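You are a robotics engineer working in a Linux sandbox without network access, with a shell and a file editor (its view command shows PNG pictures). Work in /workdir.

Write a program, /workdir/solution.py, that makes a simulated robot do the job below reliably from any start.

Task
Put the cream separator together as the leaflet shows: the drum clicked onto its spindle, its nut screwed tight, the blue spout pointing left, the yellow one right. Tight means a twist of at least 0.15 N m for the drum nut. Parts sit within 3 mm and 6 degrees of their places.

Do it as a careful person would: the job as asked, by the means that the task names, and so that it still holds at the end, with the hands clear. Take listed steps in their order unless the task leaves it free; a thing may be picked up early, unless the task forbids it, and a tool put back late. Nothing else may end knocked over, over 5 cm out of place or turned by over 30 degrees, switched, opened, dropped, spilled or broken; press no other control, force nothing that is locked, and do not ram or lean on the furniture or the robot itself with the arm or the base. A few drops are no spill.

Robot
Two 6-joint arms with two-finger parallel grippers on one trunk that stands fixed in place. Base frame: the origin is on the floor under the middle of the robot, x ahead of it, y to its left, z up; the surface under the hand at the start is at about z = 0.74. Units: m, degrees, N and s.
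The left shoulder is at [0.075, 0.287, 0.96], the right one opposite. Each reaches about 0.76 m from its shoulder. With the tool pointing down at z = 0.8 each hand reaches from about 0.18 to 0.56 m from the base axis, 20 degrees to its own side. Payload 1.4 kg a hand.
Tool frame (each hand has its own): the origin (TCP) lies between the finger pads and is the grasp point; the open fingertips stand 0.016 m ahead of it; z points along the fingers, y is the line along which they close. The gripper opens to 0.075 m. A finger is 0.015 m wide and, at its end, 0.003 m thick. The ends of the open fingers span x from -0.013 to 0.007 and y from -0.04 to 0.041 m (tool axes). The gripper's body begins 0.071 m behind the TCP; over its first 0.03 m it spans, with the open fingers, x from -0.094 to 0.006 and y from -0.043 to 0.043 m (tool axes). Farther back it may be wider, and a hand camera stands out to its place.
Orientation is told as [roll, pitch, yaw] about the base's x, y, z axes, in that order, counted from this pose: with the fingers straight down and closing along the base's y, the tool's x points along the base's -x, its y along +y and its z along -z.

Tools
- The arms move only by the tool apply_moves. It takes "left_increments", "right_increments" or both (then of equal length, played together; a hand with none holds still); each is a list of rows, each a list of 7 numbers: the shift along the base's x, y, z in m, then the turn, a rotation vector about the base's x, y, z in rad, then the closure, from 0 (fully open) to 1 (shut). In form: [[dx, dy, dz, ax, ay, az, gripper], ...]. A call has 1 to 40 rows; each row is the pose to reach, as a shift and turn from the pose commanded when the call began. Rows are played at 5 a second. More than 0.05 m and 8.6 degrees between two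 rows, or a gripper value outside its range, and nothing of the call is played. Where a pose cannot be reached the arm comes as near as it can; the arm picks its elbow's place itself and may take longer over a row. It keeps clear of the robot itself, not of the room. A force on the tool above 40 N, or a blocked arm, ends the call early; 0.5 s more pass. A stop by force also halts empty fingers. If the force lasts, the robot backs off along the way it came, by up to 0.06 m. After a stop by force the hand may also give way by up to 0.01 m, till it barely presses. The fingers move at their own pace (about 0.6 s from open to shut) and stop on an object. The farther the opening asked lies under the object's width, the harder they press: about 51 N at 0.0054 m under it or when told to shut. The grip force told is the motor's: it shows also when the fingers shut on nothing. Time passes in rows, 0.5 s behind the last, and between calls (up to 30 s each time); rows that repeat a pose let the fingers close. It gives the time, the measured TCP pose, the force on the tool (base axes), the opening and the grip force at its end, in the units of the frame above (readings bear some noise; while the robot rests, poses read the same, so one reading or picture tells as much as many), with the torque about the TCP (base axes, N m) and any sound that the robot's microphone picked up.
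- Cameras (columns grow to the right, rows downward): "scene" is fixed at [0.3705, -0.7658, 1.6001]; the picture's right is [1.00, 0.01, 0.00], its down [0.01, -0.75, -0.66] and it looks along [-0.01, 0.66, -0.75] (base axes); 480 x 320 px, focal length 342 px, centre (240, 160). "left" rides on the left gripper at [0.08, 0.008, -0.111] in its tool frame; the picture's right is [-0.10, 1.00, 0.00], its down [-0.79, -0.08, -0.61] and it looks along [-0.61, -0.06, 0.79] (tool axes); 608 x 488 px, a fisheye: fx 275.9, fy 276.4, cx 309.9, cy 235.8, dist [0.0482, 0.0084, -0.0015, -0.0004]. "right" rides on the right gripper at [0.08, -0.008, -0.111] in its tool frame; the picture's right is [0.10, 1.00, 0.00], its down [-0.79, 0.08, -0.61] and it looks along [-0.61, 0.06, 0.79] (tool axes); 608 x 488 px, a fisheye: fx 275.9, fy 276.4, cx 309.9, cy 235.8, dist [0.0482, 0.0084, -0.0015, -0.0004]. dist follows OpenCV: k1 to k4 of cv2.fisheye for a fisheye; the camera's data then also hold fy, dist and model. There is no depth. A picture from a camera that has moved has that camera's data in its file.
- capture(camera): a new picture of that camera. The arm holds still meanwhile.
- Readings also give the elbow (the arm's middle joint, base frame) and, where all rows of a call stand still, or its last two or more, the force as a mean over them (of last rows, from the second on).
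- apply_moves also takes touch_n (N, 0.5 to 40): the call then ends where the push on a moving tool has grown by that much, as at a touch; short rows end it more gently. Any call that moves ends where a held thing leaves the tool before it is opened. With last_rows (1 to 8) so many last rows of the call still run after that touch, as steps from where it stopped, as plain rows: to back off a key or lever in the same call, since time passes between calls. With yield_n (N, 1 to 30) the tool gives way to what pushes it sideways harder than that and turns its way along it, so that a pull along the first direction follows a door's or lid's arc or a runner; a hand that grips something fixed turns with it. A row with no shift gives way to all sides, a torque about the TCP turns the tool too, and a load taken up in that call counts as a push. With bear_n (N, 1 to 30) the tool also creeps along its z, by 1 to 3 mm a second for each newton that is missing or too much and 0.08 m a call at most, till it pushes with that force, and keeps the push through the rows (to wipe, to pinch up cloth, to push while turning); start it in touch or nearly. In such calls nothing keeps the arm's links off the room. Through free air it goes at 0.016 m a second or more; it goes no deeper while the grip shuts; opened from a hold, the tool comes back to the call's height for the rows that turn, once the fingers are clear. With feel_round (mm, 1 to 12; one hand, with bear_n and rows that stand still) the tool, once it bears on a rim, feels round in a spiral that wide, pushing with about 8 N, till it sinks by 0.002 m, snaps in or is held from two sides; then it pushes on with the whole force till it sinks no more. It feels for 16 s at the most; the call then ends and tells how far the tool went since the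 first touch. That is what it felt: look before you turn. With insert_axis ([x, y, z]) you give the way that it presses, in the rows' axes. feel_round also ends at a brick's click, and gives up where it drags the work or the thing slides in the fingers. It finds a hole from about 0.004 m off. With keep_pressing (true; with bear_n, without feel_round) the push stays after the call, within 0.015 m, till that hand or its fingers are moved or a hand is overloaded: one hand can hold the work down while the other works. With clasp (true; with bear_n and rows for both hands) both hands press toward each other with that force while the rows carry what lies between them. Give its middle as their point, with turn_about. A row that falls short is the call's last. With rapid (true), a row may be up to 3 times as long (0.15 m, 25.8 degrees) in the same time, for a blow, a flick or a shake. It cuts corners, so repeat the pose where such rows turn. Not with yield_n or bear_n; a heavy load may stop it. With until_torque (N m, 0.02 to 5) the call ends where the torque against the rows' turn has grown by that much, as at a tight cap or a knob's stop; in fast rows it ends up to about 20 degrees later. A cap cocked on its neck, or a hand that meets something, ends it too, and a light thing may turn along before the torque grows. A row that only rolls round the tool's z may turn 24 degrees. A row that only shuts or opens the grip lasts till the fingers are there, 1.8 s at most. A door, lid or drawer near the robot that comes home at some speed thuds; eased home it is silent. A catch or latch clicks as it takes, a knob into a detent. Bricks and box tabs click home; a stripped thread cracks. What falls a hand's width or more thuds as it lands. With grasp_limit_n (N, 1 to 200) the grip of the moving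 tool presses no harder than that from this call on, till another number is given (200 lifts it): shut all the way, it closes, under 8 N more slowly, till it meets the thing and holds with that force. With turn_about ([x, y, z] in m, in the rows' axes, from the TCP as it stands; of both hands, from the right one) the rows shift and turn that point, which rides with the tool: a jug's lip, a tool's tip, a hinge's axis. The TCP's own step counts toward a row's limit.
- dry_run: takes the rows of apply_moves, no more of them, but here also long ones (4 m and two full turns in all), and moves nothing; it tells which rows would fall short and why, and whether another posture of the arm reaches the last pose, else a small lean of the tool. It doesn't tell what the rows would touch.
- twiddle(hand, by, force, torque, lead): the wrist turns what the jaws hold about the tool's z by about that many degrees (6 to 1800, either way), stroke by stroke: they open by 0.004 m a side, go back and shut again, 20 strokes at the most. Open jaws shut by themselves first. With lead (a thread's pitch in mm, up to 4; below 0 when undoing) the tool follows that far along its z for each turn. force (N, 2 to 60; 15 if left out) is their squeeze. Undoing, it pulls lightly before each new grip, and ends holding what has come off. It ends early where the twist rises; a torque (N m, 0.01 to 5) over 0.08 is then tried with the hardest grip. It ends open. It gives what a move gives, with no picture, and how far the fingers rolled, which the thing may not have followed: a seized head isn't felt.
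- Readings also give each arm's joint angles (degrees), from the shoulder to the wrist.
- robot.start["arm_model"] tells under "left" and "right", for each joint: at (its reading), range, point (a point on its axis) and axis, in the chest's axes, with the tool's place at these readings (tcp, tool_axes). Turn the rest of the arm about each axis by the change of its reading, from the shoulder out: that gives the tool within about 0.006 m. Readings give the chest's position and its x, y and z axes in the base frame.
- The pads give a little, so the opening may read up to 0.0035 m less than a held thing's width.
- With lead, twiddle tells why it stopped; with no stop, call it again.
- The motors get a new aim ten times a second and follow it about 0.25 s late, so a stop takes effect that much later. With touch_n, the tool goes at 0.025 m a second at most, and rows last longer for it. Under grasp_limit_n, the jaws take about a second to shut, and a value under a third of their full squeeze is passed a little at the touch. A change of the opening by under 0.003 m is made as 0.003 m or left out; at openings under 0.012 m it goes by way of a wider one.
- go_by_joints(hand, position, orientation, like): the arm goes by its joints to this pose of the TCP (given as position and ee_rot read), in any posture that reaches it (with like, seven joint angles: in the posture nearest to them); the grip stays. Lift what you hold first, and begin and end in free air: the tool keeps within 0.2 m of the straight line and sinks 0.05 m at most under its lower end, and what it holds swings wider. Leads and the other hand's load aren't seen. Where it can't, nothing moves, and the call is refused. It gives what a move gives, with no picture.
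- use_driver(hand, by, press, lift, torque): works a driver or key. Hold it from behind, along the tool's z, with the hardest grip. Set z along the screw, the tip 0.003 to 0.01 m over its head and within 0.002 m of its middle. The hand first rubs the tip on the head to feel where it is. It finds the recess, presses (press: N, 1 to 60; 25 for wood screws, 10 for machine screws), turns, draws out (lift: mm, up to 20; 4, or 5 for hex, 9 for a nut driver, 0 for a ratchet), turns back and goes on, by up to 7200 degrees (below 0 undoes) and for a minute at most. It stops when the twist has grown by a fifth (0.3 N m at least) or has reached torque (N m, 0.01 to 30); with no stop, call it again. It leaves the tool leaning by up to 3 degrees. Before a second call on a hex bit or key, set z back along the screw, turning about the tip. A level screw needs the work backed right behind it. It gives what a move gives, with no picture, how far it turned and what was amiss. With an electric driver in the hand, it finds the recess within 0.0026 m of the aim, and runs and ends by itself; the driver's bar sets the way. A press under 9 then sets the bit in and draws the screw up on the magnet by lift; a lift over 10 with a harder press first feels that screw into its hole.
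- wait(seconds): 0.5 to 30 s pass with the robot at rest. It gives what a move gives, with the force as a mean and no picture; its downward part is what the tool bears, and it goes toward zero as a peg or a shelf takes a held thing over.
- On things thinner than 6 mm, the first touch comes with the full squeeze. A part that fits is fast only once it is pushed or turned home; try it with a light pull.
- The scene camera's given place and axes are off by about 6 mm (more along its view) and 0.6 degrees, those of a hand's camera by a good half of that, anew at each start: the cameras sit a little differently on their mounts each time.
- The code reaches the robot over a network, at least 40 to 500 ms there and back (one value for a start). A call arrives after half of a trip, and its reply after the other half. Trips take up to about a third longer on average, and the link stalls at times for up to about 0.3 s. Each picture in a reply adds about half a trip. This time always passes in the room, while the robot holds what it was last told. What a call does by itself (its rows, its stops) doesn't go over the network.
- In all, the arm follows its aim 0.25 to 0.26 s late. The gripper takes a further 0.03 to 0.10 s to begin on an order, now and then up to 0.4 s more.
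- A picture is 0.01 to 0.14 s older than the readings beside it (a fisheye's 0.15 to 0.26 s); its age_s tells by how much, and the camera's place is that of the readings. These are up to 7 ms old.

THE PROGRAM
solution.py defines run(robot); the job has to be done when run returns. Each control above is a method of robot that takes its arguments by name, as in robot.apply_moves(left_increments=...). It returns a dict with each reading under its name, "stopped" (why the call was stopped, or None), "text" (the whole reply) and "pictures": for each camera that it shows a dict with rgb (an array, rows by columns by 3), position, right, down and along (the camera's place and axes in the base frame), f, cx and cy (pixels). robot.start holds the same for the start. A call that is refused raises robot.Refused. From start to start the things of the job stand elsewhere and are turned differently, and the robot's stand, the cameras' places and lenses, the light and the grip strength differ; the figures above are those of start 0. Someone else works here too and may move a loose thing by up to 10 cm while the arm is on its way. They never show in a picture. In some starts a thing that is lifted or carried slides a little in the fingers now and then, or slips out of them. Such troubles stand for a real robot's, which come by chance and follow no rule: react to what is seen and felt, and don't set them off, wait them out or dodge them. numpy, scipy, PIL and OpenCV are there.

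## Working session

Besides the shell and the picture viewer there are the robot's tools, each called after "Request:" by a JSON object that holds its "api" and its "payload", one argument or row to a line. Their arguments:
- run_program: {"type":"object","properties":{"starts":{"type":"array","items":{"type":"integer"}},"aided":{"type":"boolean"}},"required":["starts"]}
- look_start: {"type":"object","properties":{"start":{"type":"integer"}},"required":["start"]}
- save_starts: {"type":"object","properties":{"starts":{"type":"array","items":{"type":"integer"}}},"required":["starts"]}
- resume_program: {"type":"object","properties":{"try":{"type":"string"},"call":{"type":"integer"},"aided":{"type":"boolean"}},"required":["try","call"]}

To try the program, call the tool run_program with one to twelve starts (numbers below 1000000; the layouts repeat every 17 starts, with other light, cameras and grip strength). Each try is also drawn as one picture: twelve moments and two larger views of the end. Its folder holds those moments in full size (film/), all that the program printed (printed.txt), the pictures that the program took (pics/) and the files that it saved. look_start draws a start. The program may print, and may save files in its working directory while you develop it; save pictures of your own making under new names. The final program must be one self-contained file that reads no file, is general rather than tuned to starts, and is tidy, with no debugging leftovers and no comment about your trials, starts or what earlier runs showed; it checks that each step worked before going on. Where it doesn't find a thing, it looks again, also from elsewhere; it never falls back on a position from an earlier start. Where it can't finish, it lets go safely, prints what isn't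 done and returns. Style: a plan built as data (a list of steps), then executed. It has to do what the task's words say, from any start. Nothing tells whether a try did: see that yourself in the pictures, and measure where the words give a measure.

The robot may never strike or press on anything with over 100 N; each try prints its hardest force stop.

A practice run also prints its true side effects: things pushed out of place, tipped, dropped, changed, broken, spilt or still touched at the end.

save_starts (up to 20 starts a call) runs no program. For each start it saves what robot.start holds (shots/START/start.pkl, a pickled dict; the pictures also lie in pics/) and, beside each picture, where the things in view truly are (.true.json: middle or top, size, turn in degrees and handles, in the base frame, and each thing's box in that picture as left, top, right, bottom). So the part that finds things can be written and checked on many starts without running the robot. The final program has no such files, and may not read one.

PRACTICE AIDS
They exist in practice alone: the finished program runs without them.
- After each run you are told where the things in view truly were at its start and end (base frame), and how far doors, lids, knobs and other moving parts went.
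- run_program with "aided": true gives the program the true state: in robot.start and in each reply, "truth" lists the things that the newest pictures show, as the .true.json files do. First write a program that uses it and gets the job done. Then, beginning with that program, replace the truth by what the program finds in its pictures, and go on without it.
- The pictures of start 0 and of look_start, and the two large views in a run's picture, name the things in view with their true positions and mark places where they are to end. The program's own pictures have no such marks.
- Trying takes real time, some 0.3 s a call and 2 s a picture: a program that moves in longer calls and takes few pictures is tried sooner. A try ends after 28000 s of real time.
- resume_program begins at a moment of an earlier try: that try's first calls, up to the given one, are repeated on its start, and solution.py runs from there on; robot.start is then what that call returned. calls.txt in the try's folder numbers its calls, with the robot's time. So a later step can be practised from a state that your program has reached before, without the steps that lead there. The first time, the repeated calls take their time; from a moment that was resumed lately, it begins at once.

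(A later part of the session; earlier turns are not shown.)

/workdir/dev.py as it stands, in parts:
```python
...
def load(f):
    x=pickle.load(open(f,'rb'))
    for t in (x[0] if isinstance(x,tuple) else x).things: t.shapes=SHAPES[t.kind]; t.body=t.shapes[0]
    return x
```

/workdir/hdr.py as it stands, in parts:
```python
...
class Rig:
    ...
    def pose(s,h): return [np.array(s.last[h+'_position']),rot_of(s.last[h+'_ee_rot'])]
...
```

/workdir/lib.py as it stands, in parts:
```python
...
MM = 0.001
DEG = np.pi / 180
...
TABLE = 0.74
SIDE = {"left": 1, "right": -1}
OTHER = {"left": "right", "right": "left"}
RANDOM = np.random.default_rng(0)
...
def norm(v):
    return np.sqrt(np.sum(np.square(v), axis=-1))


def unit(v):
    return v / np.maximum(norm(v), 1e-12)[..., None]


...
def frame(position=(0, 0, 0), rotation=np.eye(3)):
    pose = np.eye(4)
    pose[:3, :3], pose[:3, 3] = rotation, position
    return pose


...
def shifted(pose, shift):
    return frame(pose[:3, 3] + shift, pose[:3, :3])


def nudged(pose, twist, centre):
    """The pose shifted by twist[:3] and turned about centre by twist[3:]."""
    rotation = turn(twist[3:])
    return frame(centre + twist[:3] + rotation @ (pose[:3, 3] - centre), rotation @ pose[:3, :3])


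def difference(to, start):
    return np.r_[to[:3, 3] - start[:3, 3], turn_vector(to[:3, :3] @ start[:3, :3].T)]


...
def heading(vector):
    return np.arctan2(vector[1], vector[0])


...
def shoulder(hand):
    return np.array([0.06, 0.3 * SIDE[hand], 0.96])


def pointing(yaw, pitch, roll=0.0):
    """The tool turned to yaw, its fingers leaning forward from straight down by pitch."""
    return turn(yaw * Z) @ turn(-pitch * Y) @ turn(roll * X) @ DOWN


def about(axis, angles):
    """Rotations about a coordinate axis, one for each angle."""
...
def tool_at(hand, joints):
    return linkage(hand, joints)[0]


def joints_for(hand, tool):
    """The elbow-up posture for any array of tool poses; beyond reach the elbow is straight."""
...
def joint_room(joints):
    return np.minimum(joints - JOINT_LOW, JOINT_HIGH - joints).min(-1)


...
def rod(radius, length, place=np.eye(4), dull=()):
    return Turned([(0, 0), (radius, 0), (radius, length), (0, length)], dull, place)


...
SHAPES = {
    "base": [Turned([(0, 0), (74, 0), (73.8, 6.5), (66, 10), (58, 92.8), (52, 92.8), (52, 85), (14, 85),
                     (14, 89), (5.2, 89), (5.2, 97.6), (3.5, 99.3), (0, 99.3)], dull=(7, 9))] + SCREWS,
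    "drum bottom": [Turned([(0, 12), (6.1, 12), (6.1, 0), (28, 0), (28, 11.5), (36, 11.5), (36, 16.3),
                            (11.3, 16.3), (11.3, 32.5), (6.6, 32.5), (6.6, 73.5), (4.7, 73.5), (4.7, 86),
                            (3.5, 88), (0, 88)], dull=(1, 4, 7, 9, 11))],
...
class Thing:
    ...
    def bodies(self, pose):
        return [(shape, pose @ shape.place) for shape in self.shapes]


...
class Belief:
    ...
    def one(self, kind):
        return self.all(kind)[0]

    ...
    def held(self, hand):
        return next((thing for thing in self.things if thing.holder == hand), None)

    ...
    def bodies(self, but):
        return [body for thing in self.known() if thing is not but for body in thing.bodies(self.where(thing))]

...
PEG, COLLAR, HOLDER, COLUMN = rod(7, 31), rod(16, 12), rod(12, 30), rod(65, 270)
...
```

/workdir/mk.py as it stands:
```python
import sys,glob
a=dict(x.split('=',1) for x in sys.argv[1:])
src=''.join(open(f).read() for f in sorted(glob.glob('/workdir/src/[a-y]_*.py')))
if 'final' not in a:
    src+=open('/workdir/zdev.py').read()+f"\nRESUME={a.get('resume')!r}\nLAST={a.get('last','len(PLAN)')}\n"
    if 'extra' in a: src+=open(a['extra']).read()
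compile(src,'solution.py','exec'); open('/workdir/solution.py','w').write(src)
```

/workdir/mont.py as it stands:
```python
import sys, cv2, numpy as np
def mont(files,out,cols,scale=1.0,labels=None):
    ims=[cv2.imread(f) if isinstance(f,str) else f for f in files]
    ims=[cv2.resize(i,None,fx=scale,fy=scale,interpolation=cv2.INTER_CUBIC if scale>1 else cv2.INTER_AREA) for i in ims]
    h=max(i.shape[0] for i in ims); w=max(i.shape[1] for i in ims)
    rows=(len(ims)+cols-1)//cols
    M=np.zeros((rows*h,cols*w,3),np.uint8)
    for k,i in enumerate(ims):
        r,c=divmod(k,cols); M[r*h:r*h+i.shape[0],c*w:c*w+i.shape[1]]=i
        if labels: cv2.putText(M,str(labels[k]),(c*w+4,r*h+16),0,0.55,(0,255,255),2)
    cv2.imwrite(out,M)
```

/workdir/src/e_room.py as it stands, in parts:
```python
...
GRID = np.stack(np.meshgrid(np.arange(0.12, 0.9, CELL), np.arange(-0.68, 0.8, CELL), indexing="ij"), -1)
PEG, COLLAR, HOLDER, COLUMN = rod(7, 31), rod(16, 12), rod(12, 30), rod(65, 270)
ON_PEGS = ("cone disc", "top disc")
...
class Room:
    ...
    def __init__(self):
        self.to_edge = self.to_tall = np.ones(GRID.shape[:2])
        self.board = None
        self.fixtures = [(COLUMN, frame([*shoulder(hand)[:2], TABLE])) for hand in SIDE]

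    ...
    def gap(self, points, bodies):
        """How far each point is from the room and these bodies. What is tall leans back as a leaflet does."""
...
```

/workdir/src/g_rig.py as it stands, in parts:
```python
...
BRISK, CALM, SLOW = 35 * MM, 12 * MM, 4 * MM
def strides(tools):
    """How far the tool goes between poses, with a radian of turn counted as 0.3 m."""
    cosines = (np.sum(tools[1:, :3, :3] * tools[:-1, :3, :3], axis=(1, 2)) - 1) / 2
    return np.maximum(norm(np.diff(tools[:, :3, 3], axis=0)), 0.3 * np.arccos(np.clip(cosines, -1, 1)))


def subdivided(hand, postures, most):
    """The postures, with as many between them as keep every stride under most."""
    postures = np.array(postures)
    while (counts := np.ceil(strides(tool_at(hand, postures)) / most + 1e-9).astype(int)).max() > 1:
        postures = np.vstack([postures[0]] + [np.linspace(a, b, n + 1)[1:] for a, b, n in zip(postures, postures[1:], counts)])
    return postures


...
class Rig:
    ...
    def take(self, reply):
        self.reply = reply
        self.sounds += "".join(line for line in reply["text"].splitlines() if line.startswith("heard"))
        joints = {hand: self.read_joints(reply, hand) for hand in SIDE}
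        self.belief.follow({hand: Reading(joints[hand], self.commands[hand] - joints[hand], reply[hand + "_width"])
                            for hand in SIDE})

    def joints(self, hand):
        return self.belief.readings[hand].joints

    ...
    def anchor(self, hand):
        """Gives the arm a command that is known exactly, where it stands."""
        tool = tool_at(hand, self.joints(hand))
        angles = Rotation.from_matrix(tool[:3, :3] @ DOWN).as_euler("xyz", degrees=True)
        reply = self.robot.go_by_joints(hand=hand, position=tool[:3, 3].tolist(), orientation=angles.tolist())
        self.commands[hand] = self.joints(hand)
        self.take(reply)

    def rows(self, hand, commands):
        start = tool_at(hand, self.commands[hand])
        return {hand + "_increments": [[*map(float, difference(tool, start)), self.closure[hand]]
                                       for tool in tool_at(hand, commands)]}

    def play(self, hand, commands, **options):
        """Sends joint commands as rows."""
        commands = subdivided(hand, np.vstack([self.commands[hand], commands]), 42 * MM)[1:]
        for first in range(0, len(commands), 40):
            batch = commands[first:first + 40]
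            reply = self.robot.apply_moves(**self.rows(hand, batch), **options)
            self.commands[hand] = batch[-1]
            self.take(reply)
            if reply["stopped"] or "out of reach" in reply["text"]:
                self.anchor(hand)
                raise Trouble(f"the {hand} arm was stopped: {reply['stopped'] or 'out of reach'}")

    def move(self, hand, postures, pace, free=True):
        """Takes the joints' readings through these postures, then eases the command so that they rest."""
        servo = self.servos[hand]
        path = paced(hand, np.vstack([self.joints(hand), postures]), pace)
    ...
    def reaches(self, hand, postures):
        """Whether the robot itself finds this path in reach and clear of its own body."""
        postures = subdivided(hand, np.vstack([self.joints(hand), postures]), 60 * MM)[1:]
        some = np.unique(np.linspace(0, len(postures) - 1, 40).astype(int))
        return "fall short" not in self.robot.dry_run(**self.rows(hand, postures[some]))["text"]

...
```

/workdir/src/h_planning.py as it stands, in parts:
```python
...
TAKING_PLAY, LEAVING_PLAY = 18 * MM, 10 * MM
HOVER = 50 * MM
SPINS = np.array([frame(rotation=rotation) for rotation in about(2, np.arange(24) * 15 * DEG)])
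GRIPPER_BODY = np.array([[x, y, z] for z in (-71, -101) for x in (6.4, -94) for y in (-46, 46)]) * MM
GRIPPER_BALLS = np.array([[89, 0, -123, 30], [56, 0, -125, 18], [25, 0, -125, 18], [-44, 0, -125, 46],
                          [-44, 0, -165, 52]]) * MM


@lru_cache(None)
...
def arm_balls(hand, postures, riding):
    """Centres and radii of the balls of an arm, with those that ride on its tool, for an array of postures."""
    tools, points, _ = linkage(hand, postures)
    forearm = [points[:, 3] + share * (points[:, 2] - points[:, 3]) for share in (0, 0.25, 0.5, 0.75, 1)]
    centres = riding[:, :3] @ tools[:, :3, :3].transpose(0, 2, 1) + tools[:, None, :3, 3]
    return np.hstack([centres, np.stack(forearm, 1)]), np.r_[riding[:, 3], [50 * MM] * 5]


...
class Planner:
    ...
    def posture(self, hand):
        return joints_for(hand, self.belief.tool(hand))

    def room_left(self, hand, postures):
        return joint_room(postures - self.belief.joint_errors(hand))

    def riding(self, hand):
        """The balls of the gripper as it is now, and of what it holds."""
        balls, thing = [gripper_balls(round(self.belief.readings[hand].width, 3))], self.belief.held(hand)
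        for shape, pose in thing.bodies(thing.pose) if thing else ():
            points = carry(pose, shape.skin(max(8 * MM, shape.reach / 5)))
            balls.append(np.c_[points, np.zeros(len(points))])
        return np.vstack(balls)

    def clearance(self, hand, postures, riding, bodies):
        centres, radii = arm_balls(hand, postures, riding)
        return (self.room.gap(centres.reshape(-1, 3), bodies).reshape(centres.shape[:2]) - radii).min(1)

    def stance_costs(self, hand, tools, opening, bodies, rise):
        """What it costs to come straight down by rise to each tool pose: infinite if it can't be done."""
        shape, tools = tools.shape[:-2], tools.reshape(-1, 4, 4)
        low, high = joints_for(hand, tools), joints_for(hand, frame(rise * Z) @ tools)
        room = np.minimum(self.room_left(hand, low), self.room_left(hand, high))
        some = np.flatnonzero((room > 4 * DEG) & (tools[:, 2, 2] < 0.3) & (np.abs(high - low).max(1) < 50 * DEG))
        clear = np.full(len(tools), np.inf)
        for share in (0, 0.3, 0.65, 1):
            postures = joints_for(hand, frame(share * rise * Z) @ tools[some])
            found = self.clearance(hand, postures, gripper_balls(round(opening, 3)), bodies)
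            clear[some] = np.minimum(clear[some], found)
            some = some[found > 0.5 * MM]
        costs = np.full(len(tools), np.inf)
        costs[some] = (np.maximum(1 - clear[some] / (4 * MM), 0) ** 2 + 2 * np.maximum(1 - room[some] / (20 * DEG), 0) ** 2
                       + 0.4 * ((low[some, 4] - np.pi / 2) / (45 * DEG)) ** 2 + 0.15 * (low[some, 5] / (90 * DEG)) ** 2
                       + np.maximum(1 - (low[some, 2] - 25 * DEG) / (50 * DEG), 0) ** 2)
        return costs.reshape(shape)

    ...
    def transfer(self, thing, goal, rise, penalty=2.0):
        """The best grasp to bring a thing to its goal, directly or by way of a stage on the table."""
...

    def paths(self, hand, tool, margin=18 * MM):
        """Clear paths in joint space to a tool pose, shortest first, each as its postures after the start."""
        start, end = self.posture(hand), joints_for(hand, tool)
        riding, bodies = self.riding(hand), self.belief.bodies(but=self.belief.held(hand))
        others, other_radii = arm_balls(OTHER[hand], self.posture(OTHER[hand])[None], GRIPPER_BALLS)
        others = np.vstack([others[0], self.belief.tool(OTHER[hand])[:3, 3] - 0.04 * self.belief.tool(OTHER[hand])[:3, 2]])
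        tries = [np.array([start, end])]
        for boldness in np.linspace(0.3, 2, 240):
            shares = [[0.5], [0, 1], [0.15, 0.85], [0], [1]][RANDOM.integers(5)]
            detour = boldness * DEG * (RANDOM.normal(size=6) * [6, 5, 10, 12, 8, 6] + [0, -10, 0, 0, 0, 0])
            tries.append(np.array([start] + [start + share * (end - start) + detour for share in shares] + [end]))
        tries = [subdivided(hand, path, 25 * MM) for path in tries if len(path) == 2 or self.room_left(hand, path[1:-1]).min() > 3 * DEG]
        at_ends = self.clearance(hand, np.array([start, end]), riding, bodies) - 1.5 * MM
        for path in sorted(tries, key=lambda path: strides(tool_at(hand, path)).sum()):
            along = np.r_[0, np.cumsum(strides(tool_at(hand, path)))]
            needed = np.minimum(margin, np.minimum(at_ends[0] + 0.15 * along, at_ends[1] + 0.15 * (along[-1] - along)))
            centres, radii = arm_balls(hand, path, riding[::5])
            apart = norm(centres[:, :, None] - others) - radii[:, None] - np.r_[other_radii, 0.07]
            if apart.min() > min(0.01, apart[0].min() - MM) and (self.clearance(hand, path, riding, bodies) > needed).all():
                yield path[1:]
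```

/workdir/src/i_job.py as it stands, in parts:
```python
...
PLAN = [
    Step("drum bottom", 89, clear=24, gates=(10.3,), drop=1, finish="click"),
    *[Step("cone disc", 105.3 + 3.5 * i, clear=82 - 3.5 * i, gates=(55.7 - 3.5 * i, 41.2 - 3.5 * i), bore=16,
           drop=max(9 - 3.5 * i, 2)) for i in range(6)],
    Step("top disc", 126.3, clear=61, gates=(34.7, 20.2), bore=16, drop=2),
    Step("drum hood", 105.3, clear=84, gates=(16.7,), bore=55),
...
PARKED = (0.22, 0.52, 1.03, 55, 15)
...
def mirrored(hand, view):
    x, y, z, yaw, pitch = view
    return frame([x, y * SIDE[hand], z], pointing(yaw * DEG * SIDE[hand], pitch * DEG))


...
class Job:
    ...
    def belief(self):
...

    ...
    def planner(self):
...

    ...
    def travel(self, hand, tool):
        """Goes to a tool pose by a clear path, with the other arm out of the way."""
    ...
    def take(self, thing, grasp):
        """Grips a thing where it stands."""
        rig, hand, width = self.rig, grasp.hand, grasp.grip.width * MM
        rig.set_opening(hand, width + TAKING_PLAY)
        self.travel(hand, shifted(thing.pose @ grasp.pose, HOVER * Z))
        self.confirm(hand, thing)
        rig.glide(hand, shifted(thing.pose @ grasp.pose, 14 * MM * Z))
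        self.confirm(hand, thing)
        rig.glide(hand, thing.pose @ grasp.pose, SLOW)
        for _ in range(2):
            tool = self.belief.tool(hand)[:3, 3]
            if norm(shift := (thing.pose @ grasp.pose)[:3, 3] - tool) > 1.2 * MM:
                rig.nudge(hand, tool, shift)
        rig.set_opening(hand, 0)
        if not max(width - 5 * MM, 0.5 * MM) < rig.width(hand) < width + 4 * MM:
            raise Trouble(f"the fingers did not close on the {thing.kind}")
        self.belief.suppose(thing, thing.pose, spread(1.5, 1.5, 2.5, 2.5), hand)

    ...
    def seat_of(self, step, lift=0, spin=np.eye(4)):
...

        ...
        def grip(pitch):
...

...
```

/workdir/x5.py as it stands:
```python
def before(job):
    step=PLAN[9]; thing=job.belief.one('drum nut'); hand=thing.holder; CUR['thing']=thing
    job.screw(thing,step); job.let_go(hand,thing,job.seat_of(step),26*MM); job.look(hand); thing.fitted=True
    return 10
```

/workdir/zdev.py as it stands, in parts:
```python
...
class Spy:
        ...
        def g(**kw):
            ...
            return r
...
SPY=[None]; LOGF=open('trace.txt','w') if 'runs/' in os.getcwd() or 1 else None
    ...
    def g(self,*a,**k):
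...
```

Request:
{"api": "resume_program", "payload": {
  "try": "025_start6",
  "call": 362,
  "aided": true
}}

```text
start 6: the program ran to its end; ended at 1032 s after 58 calls; force stops 0; side effects: sep cream is still touched; picture: runs/028_start6/film.png
truly, at the start (base frame, m): cone disc middle [0.328, -0.198, 0.771], turned -100.0 degrees; cone disc middle [0.313, -0.285, 0.771], turned -100.0 degrees; cone disc middle [0.297, -0.371, 0.771], turned -100.0 degrees; cone disc middle [0.414, -0.213, 0.771], turned -100.0 degrees; cone disc middle [0.399, -0.3, 0.771], turned -100.0 degrees; cone disc middle [0.384, -0.387, 0.771], turned -100.0 degrees; top disc middle [0.501, -0.229, 0.777], turned -100.0 degrees; drum hood middle [0.266, 0.139, 0.769], turned -64.0 degrees; skim spout middle [0.283, 0.427, 0.765], turned 80.0 degrees; cream spout middle [0.464, 0.209, 0.765], turned 105.0 degrees; float chamber middle [0.566, 0.42, 0.758], turned -70.0 degrees; milk float middle [0.304, 0.041, 0.748], turned 17.0 degrees; milk tank middle [0.662, 0.092, 0.79], turned -86.0 degrees; tank stopper middle [0.471, -0.402, 0.813], turned -100.0 degrees; drum bottom middle [0.321, -0.077, 0.784], turned -71.0 degrees; drum nut middle [0.527, 0.053, 0.746], turned -11.0 degrees
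truly, at the end (base frame, m): drum hood middle [0.405, 0.031, 0.874], turned -81.0 degrees; skim spout middle [0.405, 0.068, 0.852], turned 90.0 degrees; cream spout middle [0.465, 0.206, 0.819], turned 107.0 degrees; float chamber middle [0.566, 0.42, 0.758], turned -70.0 degrees; milk float middle [0.304, 0.041, 0.748], turned 17.0 degrees; milk tank middle [0.662, 0.092, 0.79], turned -86.0 degrees; tank stopper middle [0.471, -0.402, 0.813], turned -100.0 degrees; drum nut middle [0.405, 0.03, 0.91], turned 6.0 degrees; drying board middle [0.399, -0.3, 0.762], turned -100.0 degrees
TROUBLE the left arm finds no clear way
```

```bash
cd /workdir; cut -c1-220 runs/028_start6/trace.txt; tail -5 runs/028_start6/printed.txt
```

```text
[363 917]   wind -10 twist 0.15 T 0.18 heard: snap
[366 927] look l base.73 nut.65 | nut [ -0.    0.2 163.3] tilt[ 0.1 -0.2] yaw0
[367 930]   grip 0->28.5 26.4N
[368 931]   wind -14 twist 0.47 T 0.37 heard: snap
[371 936] look l base.73 nut.62 | nut [  0.8   0.3 162.6] tilt[-1.  0.] yaw0
[371 936] CHECKPOINT 10 call 371
[371 936] TAKE skim spout left cost0.3 w3.2 tilt20 h45 [301.1 430.6 786.2] [-31.1  13.6 137.8  17.8  73.3 -56.4] 
[375 945] look l base.65 skim.79 | skim [-129.2  358.8    1. ] tilt[ 0.2 -0.1] yaw79
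[377 949] look l base.64 skim.75 | skim [-129.4  359.     0.9] tilt[ 0.1 -0.1] yaw79
[381 958]   grip 0->2.0 53.7N
[383 961] look l base.69 skim.75 | skim [-126.6  360.5   49.8] tilt[0.  0.9] yaw78
[385 968]   move 35.0 err [ 4.5 -1.9 -4. ] [  5.4  -1.6 185.2] tilt[-0.5  0.1] yaw90 F [-0.3  0.3 -0.8]
[386 968] look l base.76 skim.78 | skim [  5.2  -1.4 185.1] tilt[-0.4 -0.1] yaw90
[387 973]   move 12.0 err [-1.1 -0.8 -1.2] [ -1.5  -0.8 106.3] tilt[ 0.2 -0.1] yaw90 F [-1.4  0.6 -2. ]
[388 973] look l base.74 skim.77 | skim [ -1.4  -0.6 106.1] tilt[ 0.3 -0.2] yaw90
[389 975]   move 4.0 err [-1.3 -0.5 -0. ] [ -0.   -1.3 106.5] tilt[ 0.  -0.1] yaw90 F [ 0.4 -0.1 -0.4]
[390 977]   move 4.0 err [-0.  -0.3 -0.1] [  1.6  -1.3 106.7] tilt[-0.3 -0. ] yaw90 F [-1.4  1.3 -0.6]
[391 980]   move 4.0 err [ 0.2  1.1 -0.6] [-1.4  2.4 92.1] tilt[ 1.6 -1.1] yaw90 F [-1.5  0.1 -1.4]
[392 981]   move 4.0 err [-0.9  0.4  0. ] [-1.6  0.2 92.7] tilt[ 1.5 -0.8] yaw90 F [ 1.7 -1.6 -1.2]
[393 983]   move 4.0 err [-0.6 -0.6 -0.2] [-0.9 -0.7 92.7] tilt[ 1.2 -0.8] yaw90 F [ 1.6 -0.9 -0.2]
[394 985]   move 4.0 err [-0.5 -0.4 -0.1] [-0.6 -0.3 92.6] tilt[ 1.2 -0.9] yaw90 F [ 2.4 -2.1 -0.2]
[395 987]   move 4.0 err [ 0.5 -0.   2.7] [-1.4  0.8 88.8] tilt[ 1.6 -1.2] yaw90 F [-1.5  1.3 -1.4]
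[396 989]   move 12.0 err [ 0.3 -0.7  1.1] [ 0.2 -0.8 87.3] tilt[-0.1  0.1] yaw90 F [-0.5  0.5 -1.3]
[399 995] look l base.69 skim.77 | skim [-0.1 -1.  87. ] tilt[-0.1  0.2] yaw90
[400 995] TRUTH [('skim spout', [0.405, 0.068, 0.852], 90.0, 0, [0.827, 0.877])]
[400 995] CHECKPOINT 11 call 400
[400 995] TAKE cream spout left cost1.4 w3.2 tilt10 h40 [526.5 152.4 779.7] [ 16.   59.1  60.9  62.5  99.9 104.3] 
[404 1005] look l crea.88 | crea [ 68.7 142.2   0.2] tilt[-0.1 -0.2] yaw104
[406 1008] look l crea.85 | crea [ 68.7 142.2   0.2] tilt[-0.  -0.2] yaw104
[410 1017]   grip 0->3.1 53.3N
[412 1020] look l crea.88 | crea [ 71.6 139.2  53.4] tilt[0.5 0.2] yaw103
[413 1020] DRY left hand would fall short: row 38 (row 38: joint 4 at its end (1 is at the shoulder); short by 0.009 m and 232.0 degrees; another posture of the arm reaches the last pose)
[414 1020] DRY left hand would fall short: row 38 (row 38: joint 4 at its end (1 is at the shoulder); short by 0.006 m and 229.0 degrees; another posture of the arm reaches the last pose)
[415 1020] DRY left hand would fall short: row 36 (row 36: joint 4 at its end (1 is at the shoulder); short by 0.004 m and 192.0 degrees; another posture of the arm reaches the last pose)
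[416 1020] DRY left hand would fall short: row 37 (row 37: joint 4 at its end (1 is at the shoulder); short by 0.008 m and 227.0 degrees; another posture of the arm reaches the last pose)
[417 1020] DRY left hand would fall short: row 38 (row 38: joint 4 at its end (1 is at the shoulder); short by 0.006 m and 207.0 degrees; another posture of the arm reaches the last pose)
[418 1020] DRY left hand would fall short: row 38 (row 38: joint 4 at its end (1 is at the shoulder); short by 0.005 m and 220.0 degrees; another posture of the arm reaches the last pose)
[419 1020] DRY left hand would fall short: row 39 (row 39: joint 4 at its end (1 is at the shoulder); short by 0.026 m and 230.0 degrees; another posture of the arm reaches the last pose)
[420 1020] DRY left hand would fall short: row 38 (row 38: joint 4 at its end (1 is at the shoulder); short by 0.007 m and 204.0 degrees; another posture of the arm reaches the last pose)
[420 1020] TROUBLE the left arm finds no clear way
TROUBLE the left arm finds no clear way
```

```bash
cd /workdir; python3 - <<'EOF'
s=open('src/g_rig.py').read()
a=s.index('    def rows(self'); b=s.index('            if reply["stopped"]')
s=s[:a]+'''    def rows(self, hand, commands):
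        """Joint commands as rows, with turns that run on past half a circle."""
        start, rows = tool_at(hand, self.commands[hand]), [np.zeros(7)]
        for tool in tool_at(hand, commands):
            row = np.r_[difference(tool, start), self.closure[hand]]
            if norm(row[3:6] - rows[-1][3:6]) > np.pi:
                row[3:6] -= 2 * np.pi * unit(row[3:6])
            rows.append(row)
        return np.array(rows[1:])

    def play(self, hand, commands, **options):
        """Sends joint commands, in as few calls as their number and their turns allow."""
        commands = subdivided(hand, np.vstack([self.commands[hand], commands]), 42 * MM)[1:]
        while len(commands):
            rows = self.rows(hand, commands[:40])
            count = 1 + np.cumprod(norm(np.diff(rows[:, 3:6], axis=0)) < 8.5 * DEG).sum()
            reply = self.robot.apply_moves(**{hand + "_increments": rows[:count].tolist()}, **options)
            self.commands[hand], commands = commands[count - 1], commands[count:]
            self.take(reply)
'''+s[b:]
s=s.replace('''self.robot.dry_run(**self.rows(hand, postures[some]))["text"]''','''self.robot.dry_run(**{hand + "_increments": self.rows(hand, postures[some]).tolist()})["text"]''')
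open('src/g_rig.py','w').write(s)
EOF
python3 mk.py resume=025_start6/state34.pkl extra=x5.py
```

```text
(no output)
```

Request:
{"api": "resume_program", "payload": {
  "try": "025_start6",
  "call": 362,
  "aided": true
}}

```text
start 6: the program ran to its end; ended at 1103 s after 89 calls; force stops 0; side effects: none; picture: runs/029_start6/film.png
truly, at the start (base frame, m): cone disc middle [0.328, -0.198, 0.771], turned -100.0 degrees; cone disc middle [0.313, -0.285, 0.771], turned -100.0 degrees; cone disc middle [0.297, -0.371, 0.771], turned -100.0 degrees; cone disc middle [0.414, -0.213, 0.771], turned -100.0 degrees; cone disc middle [0.399, -0.3, 0.771], turned -100.0 degrees; cone disc middle [0.384, -0.387, 0.771], turned -100.0 degrees; top disc middle [0.501, -0.229, 0.777], turned -100.0 degrees; drum hood middle [0.266, 0.139, 0.769], turned -64.0 degrees; skim spout middle [0.283, 0.427, 0.765], turned 80.0 degrees; cream spout middle [0.464, 0.209, 0.765], turned 105.0 degrees; float chamber middle [0.566, 0.42, 0.758], turned -70.0 degrees; milk float middle [0.304, 0.041, 0.748], turned 17.0 degrees; milk tank middle [0.662, 0.092, 0.79], turned -86.0 degrees; tank stopper middle [0.471, -0.402, 0.813], turned -100.0 degrees; drum bottom middle [0.321, -0.077, 0.784], turned -71.0 degrees; drum nut middle [0.527, 0.053, 0.746], turned -11.0 degrees
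truly, at the end (base frame, m): skim spout middle [0.405, 0.069, 0.852], turned 90.0 degrees; cream spout middle [0.406, -0.009, 0.896], turned -88.0 degrees; float chamber middle [0.405, 0.03, 0.933], turned -116.0 degrees; milk float middle [0.304, 0.041, 0.748], turned 17.0 degrees; milk tank middle [0.662, 0.092, 0.79], turned -86.0 degrees; tank stopper middle [0.471, -0.402, 0.813], turned -100.0 degrees; drum bottom middle [0.405, 0.03, 0.873], turned -57.0 degrees; drum nut middle [0.405, 0.03, 0.91], turned 5.0 degrees; drying board middle [0.399, -0.3, 0.762], turned -100.0 degrees
TROUBLE the left arm finds no clear way
```

```bash
cd /workdir; sed -n '/CHECKPOINT 11/,$p' runs/029_start6/trace.txt | cut -c1-200; tail -5 runs/029_start6/printed.txt
```

```text
[401 996] CHECKPOINT 11 call 401
[401 996] TAKE cream spout left cost1.4 w3.2 tilt10 h40 [526.5 152.4 779.8] [ 16.   59.1  60.9  62.5  99.9 104.3] 
[405 1007] look l crea.87 | crea [ 68.8 142.2   0.2] tilt[-0.1 -0.2] yaw104
[407 1010] look l crea.85 | crea [ 68.8 142.2   0.2] tilt[-0.1 -0.2] yaw104
[411 1019]   grip 0->3.1 53.0N
[413 1022] look l crea.87 | crea [ 71.3 138.4  51.6] tilt[0.2 0.1] yaw106
[416 1036]   move 35.0 err [-1.   1.1 -2. ] [ -1.2   2.3 186.9] tilt[ 0.4 -0.6] yaw-90 F [-0.6 -0.2 -1.3]
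[417 1036] look l base.68 crea.77 | crea [ -0.7   2.6 186.6] tilt[ 0.4 -0.5] yaw-90
[418 1040]   move 12.0 err [-0.   1.2 -0.1] [ -0.4   1.2 145. ] tilt[ 0.2 -0. ] yaw-90 F [ 0.1 -0.4 -0.2]
[419 1040] look l base.70 crea.81 bott.28 | crea [ -0.7   0.9 144.8] tilt[ 0.2 -0.1] yaw-90
[420 1043]   move 4.0 err [-0.3  0.7  0.1] [  0.5  -0.3 145.1] tilt[0.  0.1] yaw-90 F [-0.9  0.3 -1.1]
[421 1044]   move 4.0 err [-0.6  0.2  0. ] [  0.3  -0.8 145.2] tilt[-0.1  0.1] yaw-90 F [-1.5  0.  -1.9]
[422 1046]   move 4.0 err [-0.3  0.6  0.2] [  0.9  -0.1 145.4] tilt[-0.1  0. ] yaw-90 F [-0.2  1.  -0.7]
[423 1048]   move 4.0 err [ 0.1 -0.1  3. ] [ -0.9   1.5 134. ] tilt[ 1.  -1.1] yaw-90 F [-1.1 -0.4  0.7]
[424 1051]   move 12.0 err [-0.2  0.1  1. ] [ -0.6  -0.2 131.4] tilt[ 0.3 -0. ] yaw-90 F [ 1.8 -1.7 -0.7]
[427 1056] look l base.68 crea.81 bott.27 | crea [ -0.4  -0.  130.9] tilt[ 0. -0.] yaw-88
[428 1056] TRUTH [('cream spout', [0.406, -0.009, 0.896], -88.0, 0, [0.871, 0.921])]
[428 1056] CHECKPOINT 12 call 428
[428 1056] TAKE float chamber left cost0.2 w3 tilt20 h31 [567.2 354.7 770.5] [-6.2 54.9 72.4 32.3 88.2 -6.7] 
[432 1066] look l cham.81 | cham [161.6 391.5   0.3] tilt[-0.4 -0.6] yaw1
[434 1070] look l cham.80 | cham [161.5 391.5   0.4] tilt[-0.3 -0.5] yaw1
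[437 1076]   grip 0->2.7 53.1N
[439 1079] look l cham.75 | cham [159.6 390.5  49.9] tilt[ 0.4 -1.5] yaw1
[441 1087]   move 35.0 err [ 2.8 -1.  -0. ] [  3.   -0.7 197.9] tilt[-0.2  0.5] yaw-45 F [ 0.1  0.3 -0.7]
[442 1087] look l base.64 cham.76 | cham [  3.2  -0.4 197.5] tilt[-0.2  0.3] yaw-46
[443 1090]   move 12.0 err [-0.5 -0.7 -0.9] [ -0.5  -1.  188.6] tilt[0.2 0.1] yaw-45 F [ 1.3 -1.2 -0.3]
[444 1090] look l base.64 cham.75 | cham [ -0.2  -0.8 188.3] tilt[0.2 0.1] yaw-45
[445 1092]   move 4.0 err [-0.1  0.1 -0. ] [  0.3  -0.2 188.6] tilt[-0. -0.] yaw-45 F [ 0.9 -0.5 -1.2]
[446 1094]   move 4.0 err [-0.  -0.2  1.5] [ -0.7   0.4 176.4] tilt[ 1.2 -1.2] yaw-45 F [-1.5  1.6 -1.8]
[449 1099] look l base.65 cham.77 | cham [ -0.5   0.3 175.1] tilt[ 0.3 -0. ] yaw-45
[450 1099] TRUTH [('float chamber', [0.405, 0.03, 0.933], -116.0, 0, [0.915, 0.951])]
[450 1099] CHECKPOINT 13 call 450
[450 1099] TAKE milk float left cost0.8 w56 tilt40 h22 [294.2  36.9 762.2] [ 52.8  23.6 143.9 -25.5 103.8  16.3] 
[451 1103] TROUBLE the left arm finds no clear way
TROUBLE the left arm finds no clear way
```

```bash
cd /workdir; cat >> dev.py <<'EOF'
def ALLSH(): return [x for v in SHAPES.values() for x in v]+[PEG,COLLAR,HOLDER,COLUMN]
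class Un(pickle.Unpickler):
    def persistent_load(s,i): return None if i=='robot' else ALLSH()[i[1]]
    def find_class(s,m,n):
        if n=='eval': return lambda x: getattr(lib,x)
        return super().find_class(m,n)
def state(f): return Un(open('/workdir/runs/'+f,'rb')).load()[0]
EOF
cat > t18.py <<'EOF'
from dev import *
job=state('029_start6/state13.pkl'); B=job.belief; P=job.planner; t=B.one('milk float'); step=PLAN[13]
t0=time.time(); g=P.transfer(t,job.seat_of(step,step.drop),(step.clear-step.drop)*MM); print(time.time()-t0,g.cost,g.hand)
B.readings['left'].width=0.074
tool=shifted(t.pose@g.pose,HOVER*Z); a=P.posture('left'); b=joints_for('left',tool); print(a/DEG,b/DEG)
path=np.linspace(a,b,20); r=P.riding('left'); print(len(r)); t0=time.time()
print(P.clearance('left',path,r,B.bodies(None))*1000,time.time()-t0); print(tool_at('left',path)[:,:3,3])
EOF
python3 t18.py; ls start0/pics runs/029_start6/film
```

```text
1.4825236797332764 0.8418316554645502 left
[45.66 28.95 70.18 62.26 88.89  1.09] [ 52.84  11.87 141.62 -11.57 103.81  16.26]
333
[25.3  17.36 10.    0.   -0.5   0.   -1.   -2.   -3.   -3.   -3.   -3.   -3.   -3.2  -3.   -3.   -3.   -2.   -3.    3.62] 0.00899648666381836
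[[ 0.36 -0.01  0.97]
 [ 0.36 -0.02  0.96]
 [ 0.36 -0.02  0.95]
 [ 0.36 -0.02  0.94]
 [ 0.36 -0.02  0.93]
 [ 0.36 -0.02  0.92]
 [ 0.35 -0.02  0.91]
 [ 0.35 -0.02  0.9 ]
 [ 0.35 -0.01  0.89]
 [ 0.35 -0.01  0.88]
 [ 0.34 -0.01  0.87]
 [ 0.34 -0.01  0.87]
 [ 0.33 -0.    0.86]
 [ 0.33  0.    0.85]
 [ 0.32  0.01  0.84]
 [ 0.32  0.01  0.84]
 [ 0.31  0.02  0.83]
 [ 0.31  0.02  0.82]
 [ 0.3   0.03  0.82]
 [ 0.29  0.04  0.81]]
runs/029_start6/film:
00_907s.png
01_956s.png
02_956s.png
03_997s.png
04_997s.png
05_1051s.png
06_1051s.png
07_1057s.png
08_1057s.png
09_1100s.png
10_1100s.png
11_1103s.png

start0/pics:
000_left.json
000_left.png
000_right.json
000_right.png
000_scene.json
000_scene.png
```

View /workdir/runs/029_start6/film.png

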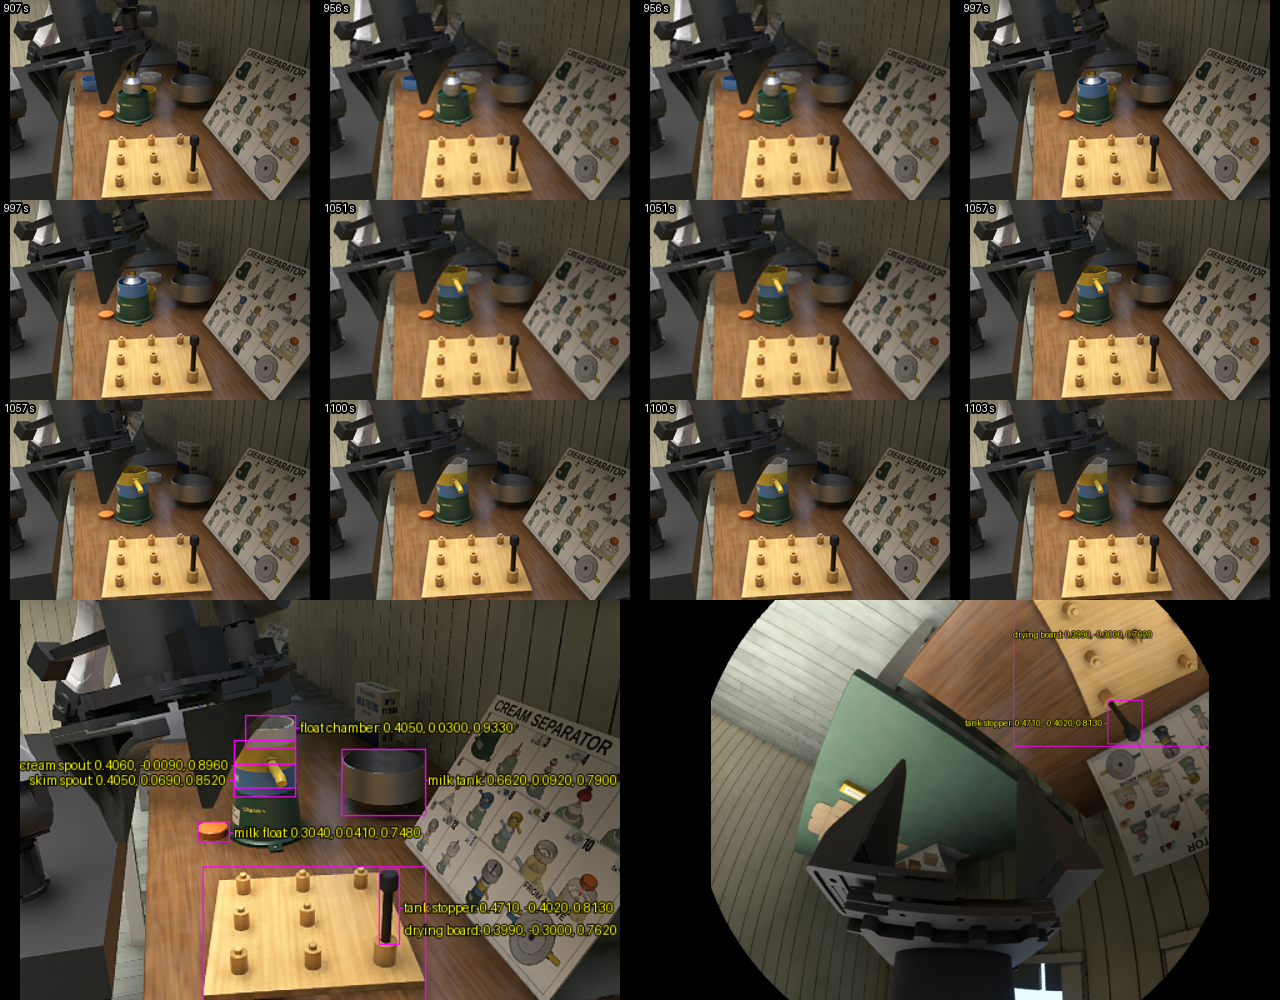

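```bash
cd /workdir; python3 - <<'EOF'
s=open('src/g_rig.py').read()
s=s.replace('''    cosines = (np.sum(tools[1:, :3, :3] * tools[:-1, :3, :3], axis=(1, 2)) - 1) / 2
    return np.maximum(norm(np.diff(tools[:, :3, 3], axis=0)), 0.3''','''    cosines = (np.sum(tools[..., 1:, :3, :3] * tools[..., :-1, :3, :3], axis=(-1, -2)) - 1) / 2
    return np.maximum(norm(np.diff(tools[..., :3, 3], axis=-2)), 0.3''')
open('src/g_rig.py','w').write(s)
s=open('src/e_room.py').read()
s=s.replace("PEG, COLLAR, HOLDER, COLUMN = rod(7, 31), rod(16, 12), rod(12, 30), rod(65, 270)","PEG, COLLAR, HOLDER, COLUMN, TRUNK = rod(7, 31), rod(16, 12), rod(12, 30), rod(65, 270), rod(50, 600)")
s=s.replace("TABLE])) for hand in SIDE]","TABLE])) for hand in SIDE] + [(TRUNK, frame([-0.04, 0, TABLE]))]")
open('src/e_room.py','w').write(s)
s=open('src/h_planning.py').read()
a=s.index('    def paths(self, hand')
s=s[:a]+'''    def hover(self, hand, tool):
        """A pose high enough over a grasp to look from, moved aside if something stands close to it."""
        riding, bodies = self.riding(hand), self.belief.bodies(but=None)
        height = max(50 * MM, TABLE + 95 * MM - tool[2, 3])
        asides = np.vstack([np.zeros(3)] + [about(2, np.arange(8) * 45 * DEG) @ X * reach * MM for reach in (20, 45)])
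        costs = 4 * norm(asides)
        for share in (0.25, 0.5, 0.75, 1):
            postures = joints_for(hand, np.array([shifted(tool, NEAR * Z + share * (aside + (height - NEAR) * Z)) for aside in asides]))
            costs += np.maximum(1 - self.clearance(hand, postures, riding, bodies) / (share * 20 * MM), 0) ** 2
            costs += np.maximum(1 - self.room_left(hand, postures) / (5 * DEG), 0) * 5
        return shifted(tool, asides[costs.argmin()] + height * Z)

    def judge(self, hand, paths, riding):
        """Lengths of paths, costs for going close or low, and how much clearer they are than they must be."""
        centres, radii = arm_balls(hand, paths.reshape(-1, 6), riding)
        gaps = self.room.gap(centres.reshape(-1, 3), self.belief.bodies(but=self.belief.held(hand)))
        clear = (gaps.reshape(centres.shape[:2]) - radii).min(1).reshape(paths.shape[:2])
        others, other_radii = arm_balls(OTHER[hand], self.posture(OTHER[hand])[None], np.vstack([GRIPPER_BALLS, WHOLE_HAND]))
        apart = norm(centres[:, ::6, None] - others) - radii[::6, None] - other_radii
        clear = np.minimum(clear, apart.min((1, 2)).reshape(clear.shape))
        low, tools = (centres[..., 2] - radii).min(1).reshape(clear.shape), tool_at(hand, paths)
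        steps = strides(tools)
        along = np.c_[np.zeros(len(paths)), steps.cumsum(1)]

        def funnel(values, most, slope, from_start, to_end):
            return np.minimum(most, np.minimum(values[:, :1] + slope * from_start, values[:, -1:] + slope * to_end))

        ends = along, along[:, -1:] - along
        floor = funnel(low, SAFE_HEIGHT, 2, *(norm((tools - tools[:, [i]])[..., :2, 3]) for i in (0, -1)))
        room = self.room_left(hand, paths)
        cramped = np.maximum(funnel(room, 6 * DEG, 1, *ends) - room, 0)
        pain = ((np.maximum(funnel(clear, 25 * MM, 0.4, *ends) - clear, 0) / (3.5 * MM)) ** 2
                + (np.maximum(floor - low, 0) / (14 * MM)) ** 2 + (cramped / (0.5 * DEG)) ** 2)
        spare = np.minimum(clear - funnel(clear - 2 * MM, 9 * MM, 0.08, *ends), 0.1 * (3 * DEG - cramped))
        return along[:, -1], np.sum((pain[:, 1:] + pain[:, :-1]) / 2 * steps, axis=1), spare.min(1)

    def paths(self, hand, tool):
        """Clear paths to a tool pose, as their postures after the start: three ways between are shifted till one is good."""
        start, riding = self.belief.tool(hand), self.riding(hand)
        ends = joints_for(hand, np.array([start, tool]))
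        rough = np.vstack([riding[::4], GRIPPER_BALLS])
        shares = np.clip(np.arange(33)[:, None] / 8 - np.arange(4), 0, 1)

        def corners(twists):
            first, last = (joints_for(hand, np.array([nudged(pose, twist, pose[:3, 3]) for twist in twists[:, i]]))
                           for pose, i in ((start, 0), (tool, 2)))
            middle = [nudged(pose, twist, pose[:3, 3]) for pose, twist in zip(tool_at(hand, (first + last) / 2), twists[:, 1])]
            return np.stack(np.broadcast_arrays(ends[0], first, joints_for(hand, np.array(middle)), last, ends[1]), 1)

        twists = np.zeros((32, 3, 6))
        twists[..., 2] = [(a, b, c) for a in (0, 0.03, 0.07, 0.12) for b in (0, 0.05) for c in (0, 0.03, 0.07, 0.12)]
        for attempt in range(120):
            vias = corners(twists)
            lengths, pains, spares = self.judge(hand, ends[0] + shares @ np.diff(vias, axis=1), rough)
            order = np.argsort(lengths + pains + (spares < 0))
            if spares[order[0]] > 0 and pains[order[0]] < 0.03 * 1.25**attempt:
                path = subdivided(hand, vias[order[0]], 12 * MM)
                if self.judge(hand, path[None], riding)[2][0] > 0:
                    yield path[1:]
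                    order = order[::-1]
            sizes = RANDOM.choice([0, 0, 0.3, 1, 2.5], (24, 3, 1)) * ([20 * MM] * 3 + [5 * DEG] * 3)
            twists = np.vstack([twists[order[:3]], np.repeat(twists[order[:3]], 8, 0) + sizes * RANDOM.normal(size=(24, 3, 6))])
'''
s=s.replace("HOVER = 50 * MM\n","NEAR, LIFT = 14 * MM, 40 * MM\nSAFE_HEIGHT = TABLE + 110 * MM\n").replace("HOVER","LIFT")
s=s.replace('''[-44, 0, -165, 52]]) * MM
''','''[-44, 0, -165, 52]]) * MM
WHOLE_HAND = np.array([0, 0, -40, 70]) * MM
''')
open('src/h_planning.py','w').write(s)
s=open('src/i_job.py').read()
s=s.replace("self.travel(hand, shifted(thing.pose @ grasp.pose, HOVER * Z))","self.travel(hand, self.planner.hover(hand, thing.pose @ grasp.pose))").replace("14 * MM * Z","NEAR * Z").replace("HOVER","LIFT")
open('src/i_job.py','w').write(s)
for f in('dev.py','zdev.py'):
    s=open(f).read().replace("[PEG,COLLAR,HOLDER,COLUMN]","[PEG,COLLAR,HOLDER,COLUMN,TRUNK]"); open(f,'w').write(s)
EOF
cat > t18.py <<'EOF'
from dev import *
job=state('029_start6/state13.pkl'); B=job.belief; P=job.planner
for i in (13,14,15):
    step=PLAN[i]; t=B.one(step.kind)
    t0=time.time(); g=P.transfer(t,job.seat_of(step,step.drop),(step.clear-step.drop)*MM); print(step.kind,time.time()-t0,g.cost,g.hand,g.stage is not None)
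    h=g.hand; B.readings[h].width=g.grip.width*MM+0.018
    tool=P.hover(h,t.pose@g.pose); print('hover',(tool-t.pose@g.pose)[:3,3]*1000)
    t0=time.time(); path=next(P.paths(h,tool)); print(time.time()-t0,P.judge(h,path[None],P.riding(h)))
    print(P.clearance(h,path,P.riding(h),B.bodies(None))[::3]*1000); print(tool_at(h,path)[::4,:3,3].T)
EOF
python3 t18.py
```

```text
milk float 1.5812513828277588 0.8418316554645502 left False
hover [31.82 31.82 72.83]
0.21552228927612305 (array([0.36]), array([0.01]), array([0.]))
[34.   50.48 70.33 78.63 77.49 55.44 43.05 40.61 42.38 44.   39.   31.   24.08  7.  ]
[[ 0.36  0.36  0.35  0.35  0.33  0.32  0.31  0.31  0.32  0.33]
 [-0.02 -0.02  0.    0.02  0.05  0.06  0.07  0.08  0.07  0.07]
 [ 0.98  1.02  1.04  1.04  1.01  0.99  0.97  0.95  0.92  0.87]]
milk tank 0.3180835247039795 0.6848299473235481 left False
hover [ 0.  0. 50.]
0.27141547203063965 (array([0.43]), array([0.]), array([0.]))
[10.82 26.93 52.24 78.4  78.01 67.74 60.21 49.63 39.12 27.43 29.48 44.17 41.48]
[[ 0.36  0.37  0.38  0.4   0.44  0.48  0.52  0.56  0.59  0.61]
 [-0.01 -0.02 -0.03 -0.03 -0.03 -0.03 -0.02 -0.01  0.01  0.02]
 [ 0.97  1.    1.04  1.05  1.03  1.01  0.98  0.96  0.93  0.9 ]]
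tank stopper 0.5314550399780273 0.38433215964472517 right False
hover [ 0.  0. 50.]
0.055113792419433594 (array([0.3]), array([0.]), array([0.01]))
[160.15 162.81 173.32 178.46 168.33 161.88  81.62  52.96  34.76  29.54]
[[ 0.22  0.26  0.3   0.34  0.38  0.41  0.44]
 [-0.52 -0.53 -0.52 -0.51 -0.49 -0.46 -0.43]
 [ 1.03  1.01  0.99  0.97  0.96  0.94  0.92]]
```

```bash
cd /workdir; python3 - <<'EOF'
s=open('src/h_planning.py').read()
s=s.replace('''            clear[some] = np.minimum(clear[some], found)
            some = some[found > 0.5 * MM]
''','''            clear[some] = np.minimum(clear[some], found)
            some, found = some[found > 0.5 * MM], found[found > 0.5 * MM]
''').replace('''(np.maximum(1 - clear[some] / (4 * MM), 0) ** 2 + 2 *''','''(np.maximum(1 - clear[some] / (4 * MM), 0) ** 2 + np.maximum(1 - found / (14 * MM), 0) ** 2
                       + 2 *''')
open('src/h_planning.py','w').write(s)
EOF
python3 t18.py | grep -A1 -E "milk|stop"; python3 mk.py resume=029_start6/state13.pkl
```

```text
milk float 1.6601760387420654 1.3910429811613572 left False
hover [31.82 31.82 72.83]
--
milk tank 0.32396745681762695 1.2386420495493466 left False
hover [ 0.  0. 50.]
--
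tank stopper 0.5422422885894775 0.3879405017021093 right False
hover [ 0.  0. 50.]
```

Request:
{"api": "resume_program", "payload": {
  "try": "029_start6",
  "call": 450,
  "aided": true
}}

```text
start 6: the program ran to its end; ended at 1114 s after 6 calls; force stops 0; side effects: none; picture: runs/030_start6/film.png
truly, at the start (base frame, m): cone disc middle [0.328, -0.198, 0.771], turned -100.0 degrees; cone disc middle [0.313, -0.285, 0.771], turned -100.0 degrees; cone disc middle [0.297, -0.371, 0.771], turned -100.0 degrees; cone disc middle [0.414, -0.213, 0.771], turned -100.0 degrees; cone disc middle [0.399, -0.3, 0.771], turned -100.0 degrees; cone disc middle [0.384, -0.387, 0.771], turned -100.0 degrees; top disc middle [0.501, -0.229, 0.777], turned -100.0 degrees; drum hood middle [0.266, 0.139, 0.769], turned -64.0 degrees; skim spout middle [0.283, 0.427, 0.765], turned 80.0 degrees; cream spout middle [0.464, 0.209, 0.765], turned 105.0 degrees; float chamber middle [0.566, 0.42, 0.758], turned -70.0 degrees; milk float middle [0.304, 0.041, 0.748], turned 17.0 degrees; milk tank middle [0.662, 0.092, 0.79], turned -86.0 degrees; tank stopper middle [0.471, -0.402, 0.813], turned -100.0 degrees; drum bottom middle [0.321, -0.077, 0.784], turned -71.0 degrees; drum nut middle [0.527, 0.053, 0.746], turned -11.0 degrees
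truly, at the end (base frame, m): skim spout middle [0.405, 0.069, 0.852], turned 90.0 degrees; cream spout middle [0.406, -0.009, 0.896], turned -88.0 degrees; float chamber middle [0.405, 0.03, 0.933], turned -116.0 degrees; milk float middle [0.304, 0.041, 0.748], turned 17.0 degrees; milk tank middle [0.662, 0.092, 0.79], turned -86.0 degrees; tank stopper middle [0.471, -0.402, 0.813], turned -100.0 degrees; drying board middle [0.399, -0.3, 0.762], turned -100.0 degrees
TROUBLE the left arm was stopped: out of reach
```

```bash
cd /workdir; cut -c1-200 runs/030_start6/trace.txt; tail -5 runs/030_start6/printed.txt
```

```text
[450 1099] CHECKPOINT 13 call 450
[450 1099] TAKE milk float left cost1.4 w56 tilt40 h22 [294.2  36.9 762.2] [ 52.8  23.6 143.9 -25.5 103.8  16.3] 
[454 1110] look l base.68 floa.63 | floa [-101.7   10.9   -0.1] tilt[-0.4 -0.1] yaw-0
[455 1113] NOTE left hand out of reach, approached as far as the arm can: row 9 (row 9: the arm would meet the robot's body; short by 0.004 m and 0.0 degrees)
[456 1114] TROUBLE the left arm was stopped: out of reach
TROUBLE the left arm was stopped: out of reach
```

```bash
cd /workdir; cat > x6.py <<'EOF'
def run(robot):
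    SPY[0]=spy=Spy(robot); job=Job(robot); rig=job.rig
    for h in SIDE: rig.anchor(h)
    rig.move('right',[joints_for('right',mirrored('right',PARKED))],BRISK)
    out=[]; rng=np.random.default_rng(1); hand='left'
    def sample():
        while 1:
            p=np.array([rng.uniform(0.18,0.42),rng.uniform(-0.15,0.55),rng.uniform(0.75,0.95)])
            T=frame(p,pointing(heading(p-shoulder(hand))+rng.normal()*45*DEG,rng.uniform(-20,70)*DEG))
            q=joints_for(hand,T)
            if joint_room(q)>4*DEG and q[2]>100*DEG: return q
    for k in range(700):
        q=sample(); path=np.linspace(rig.joints(hand),q,21)[1:]
        r=robot.dry_run(left_increments=rig.rows(hand,path).tolist())
        out.append((path,r['text']))
    pickle.dump(out,open('dry.pkl','wb'))
EOF
python3 mk.py extra=x6.py
```

```text
(no output)
```

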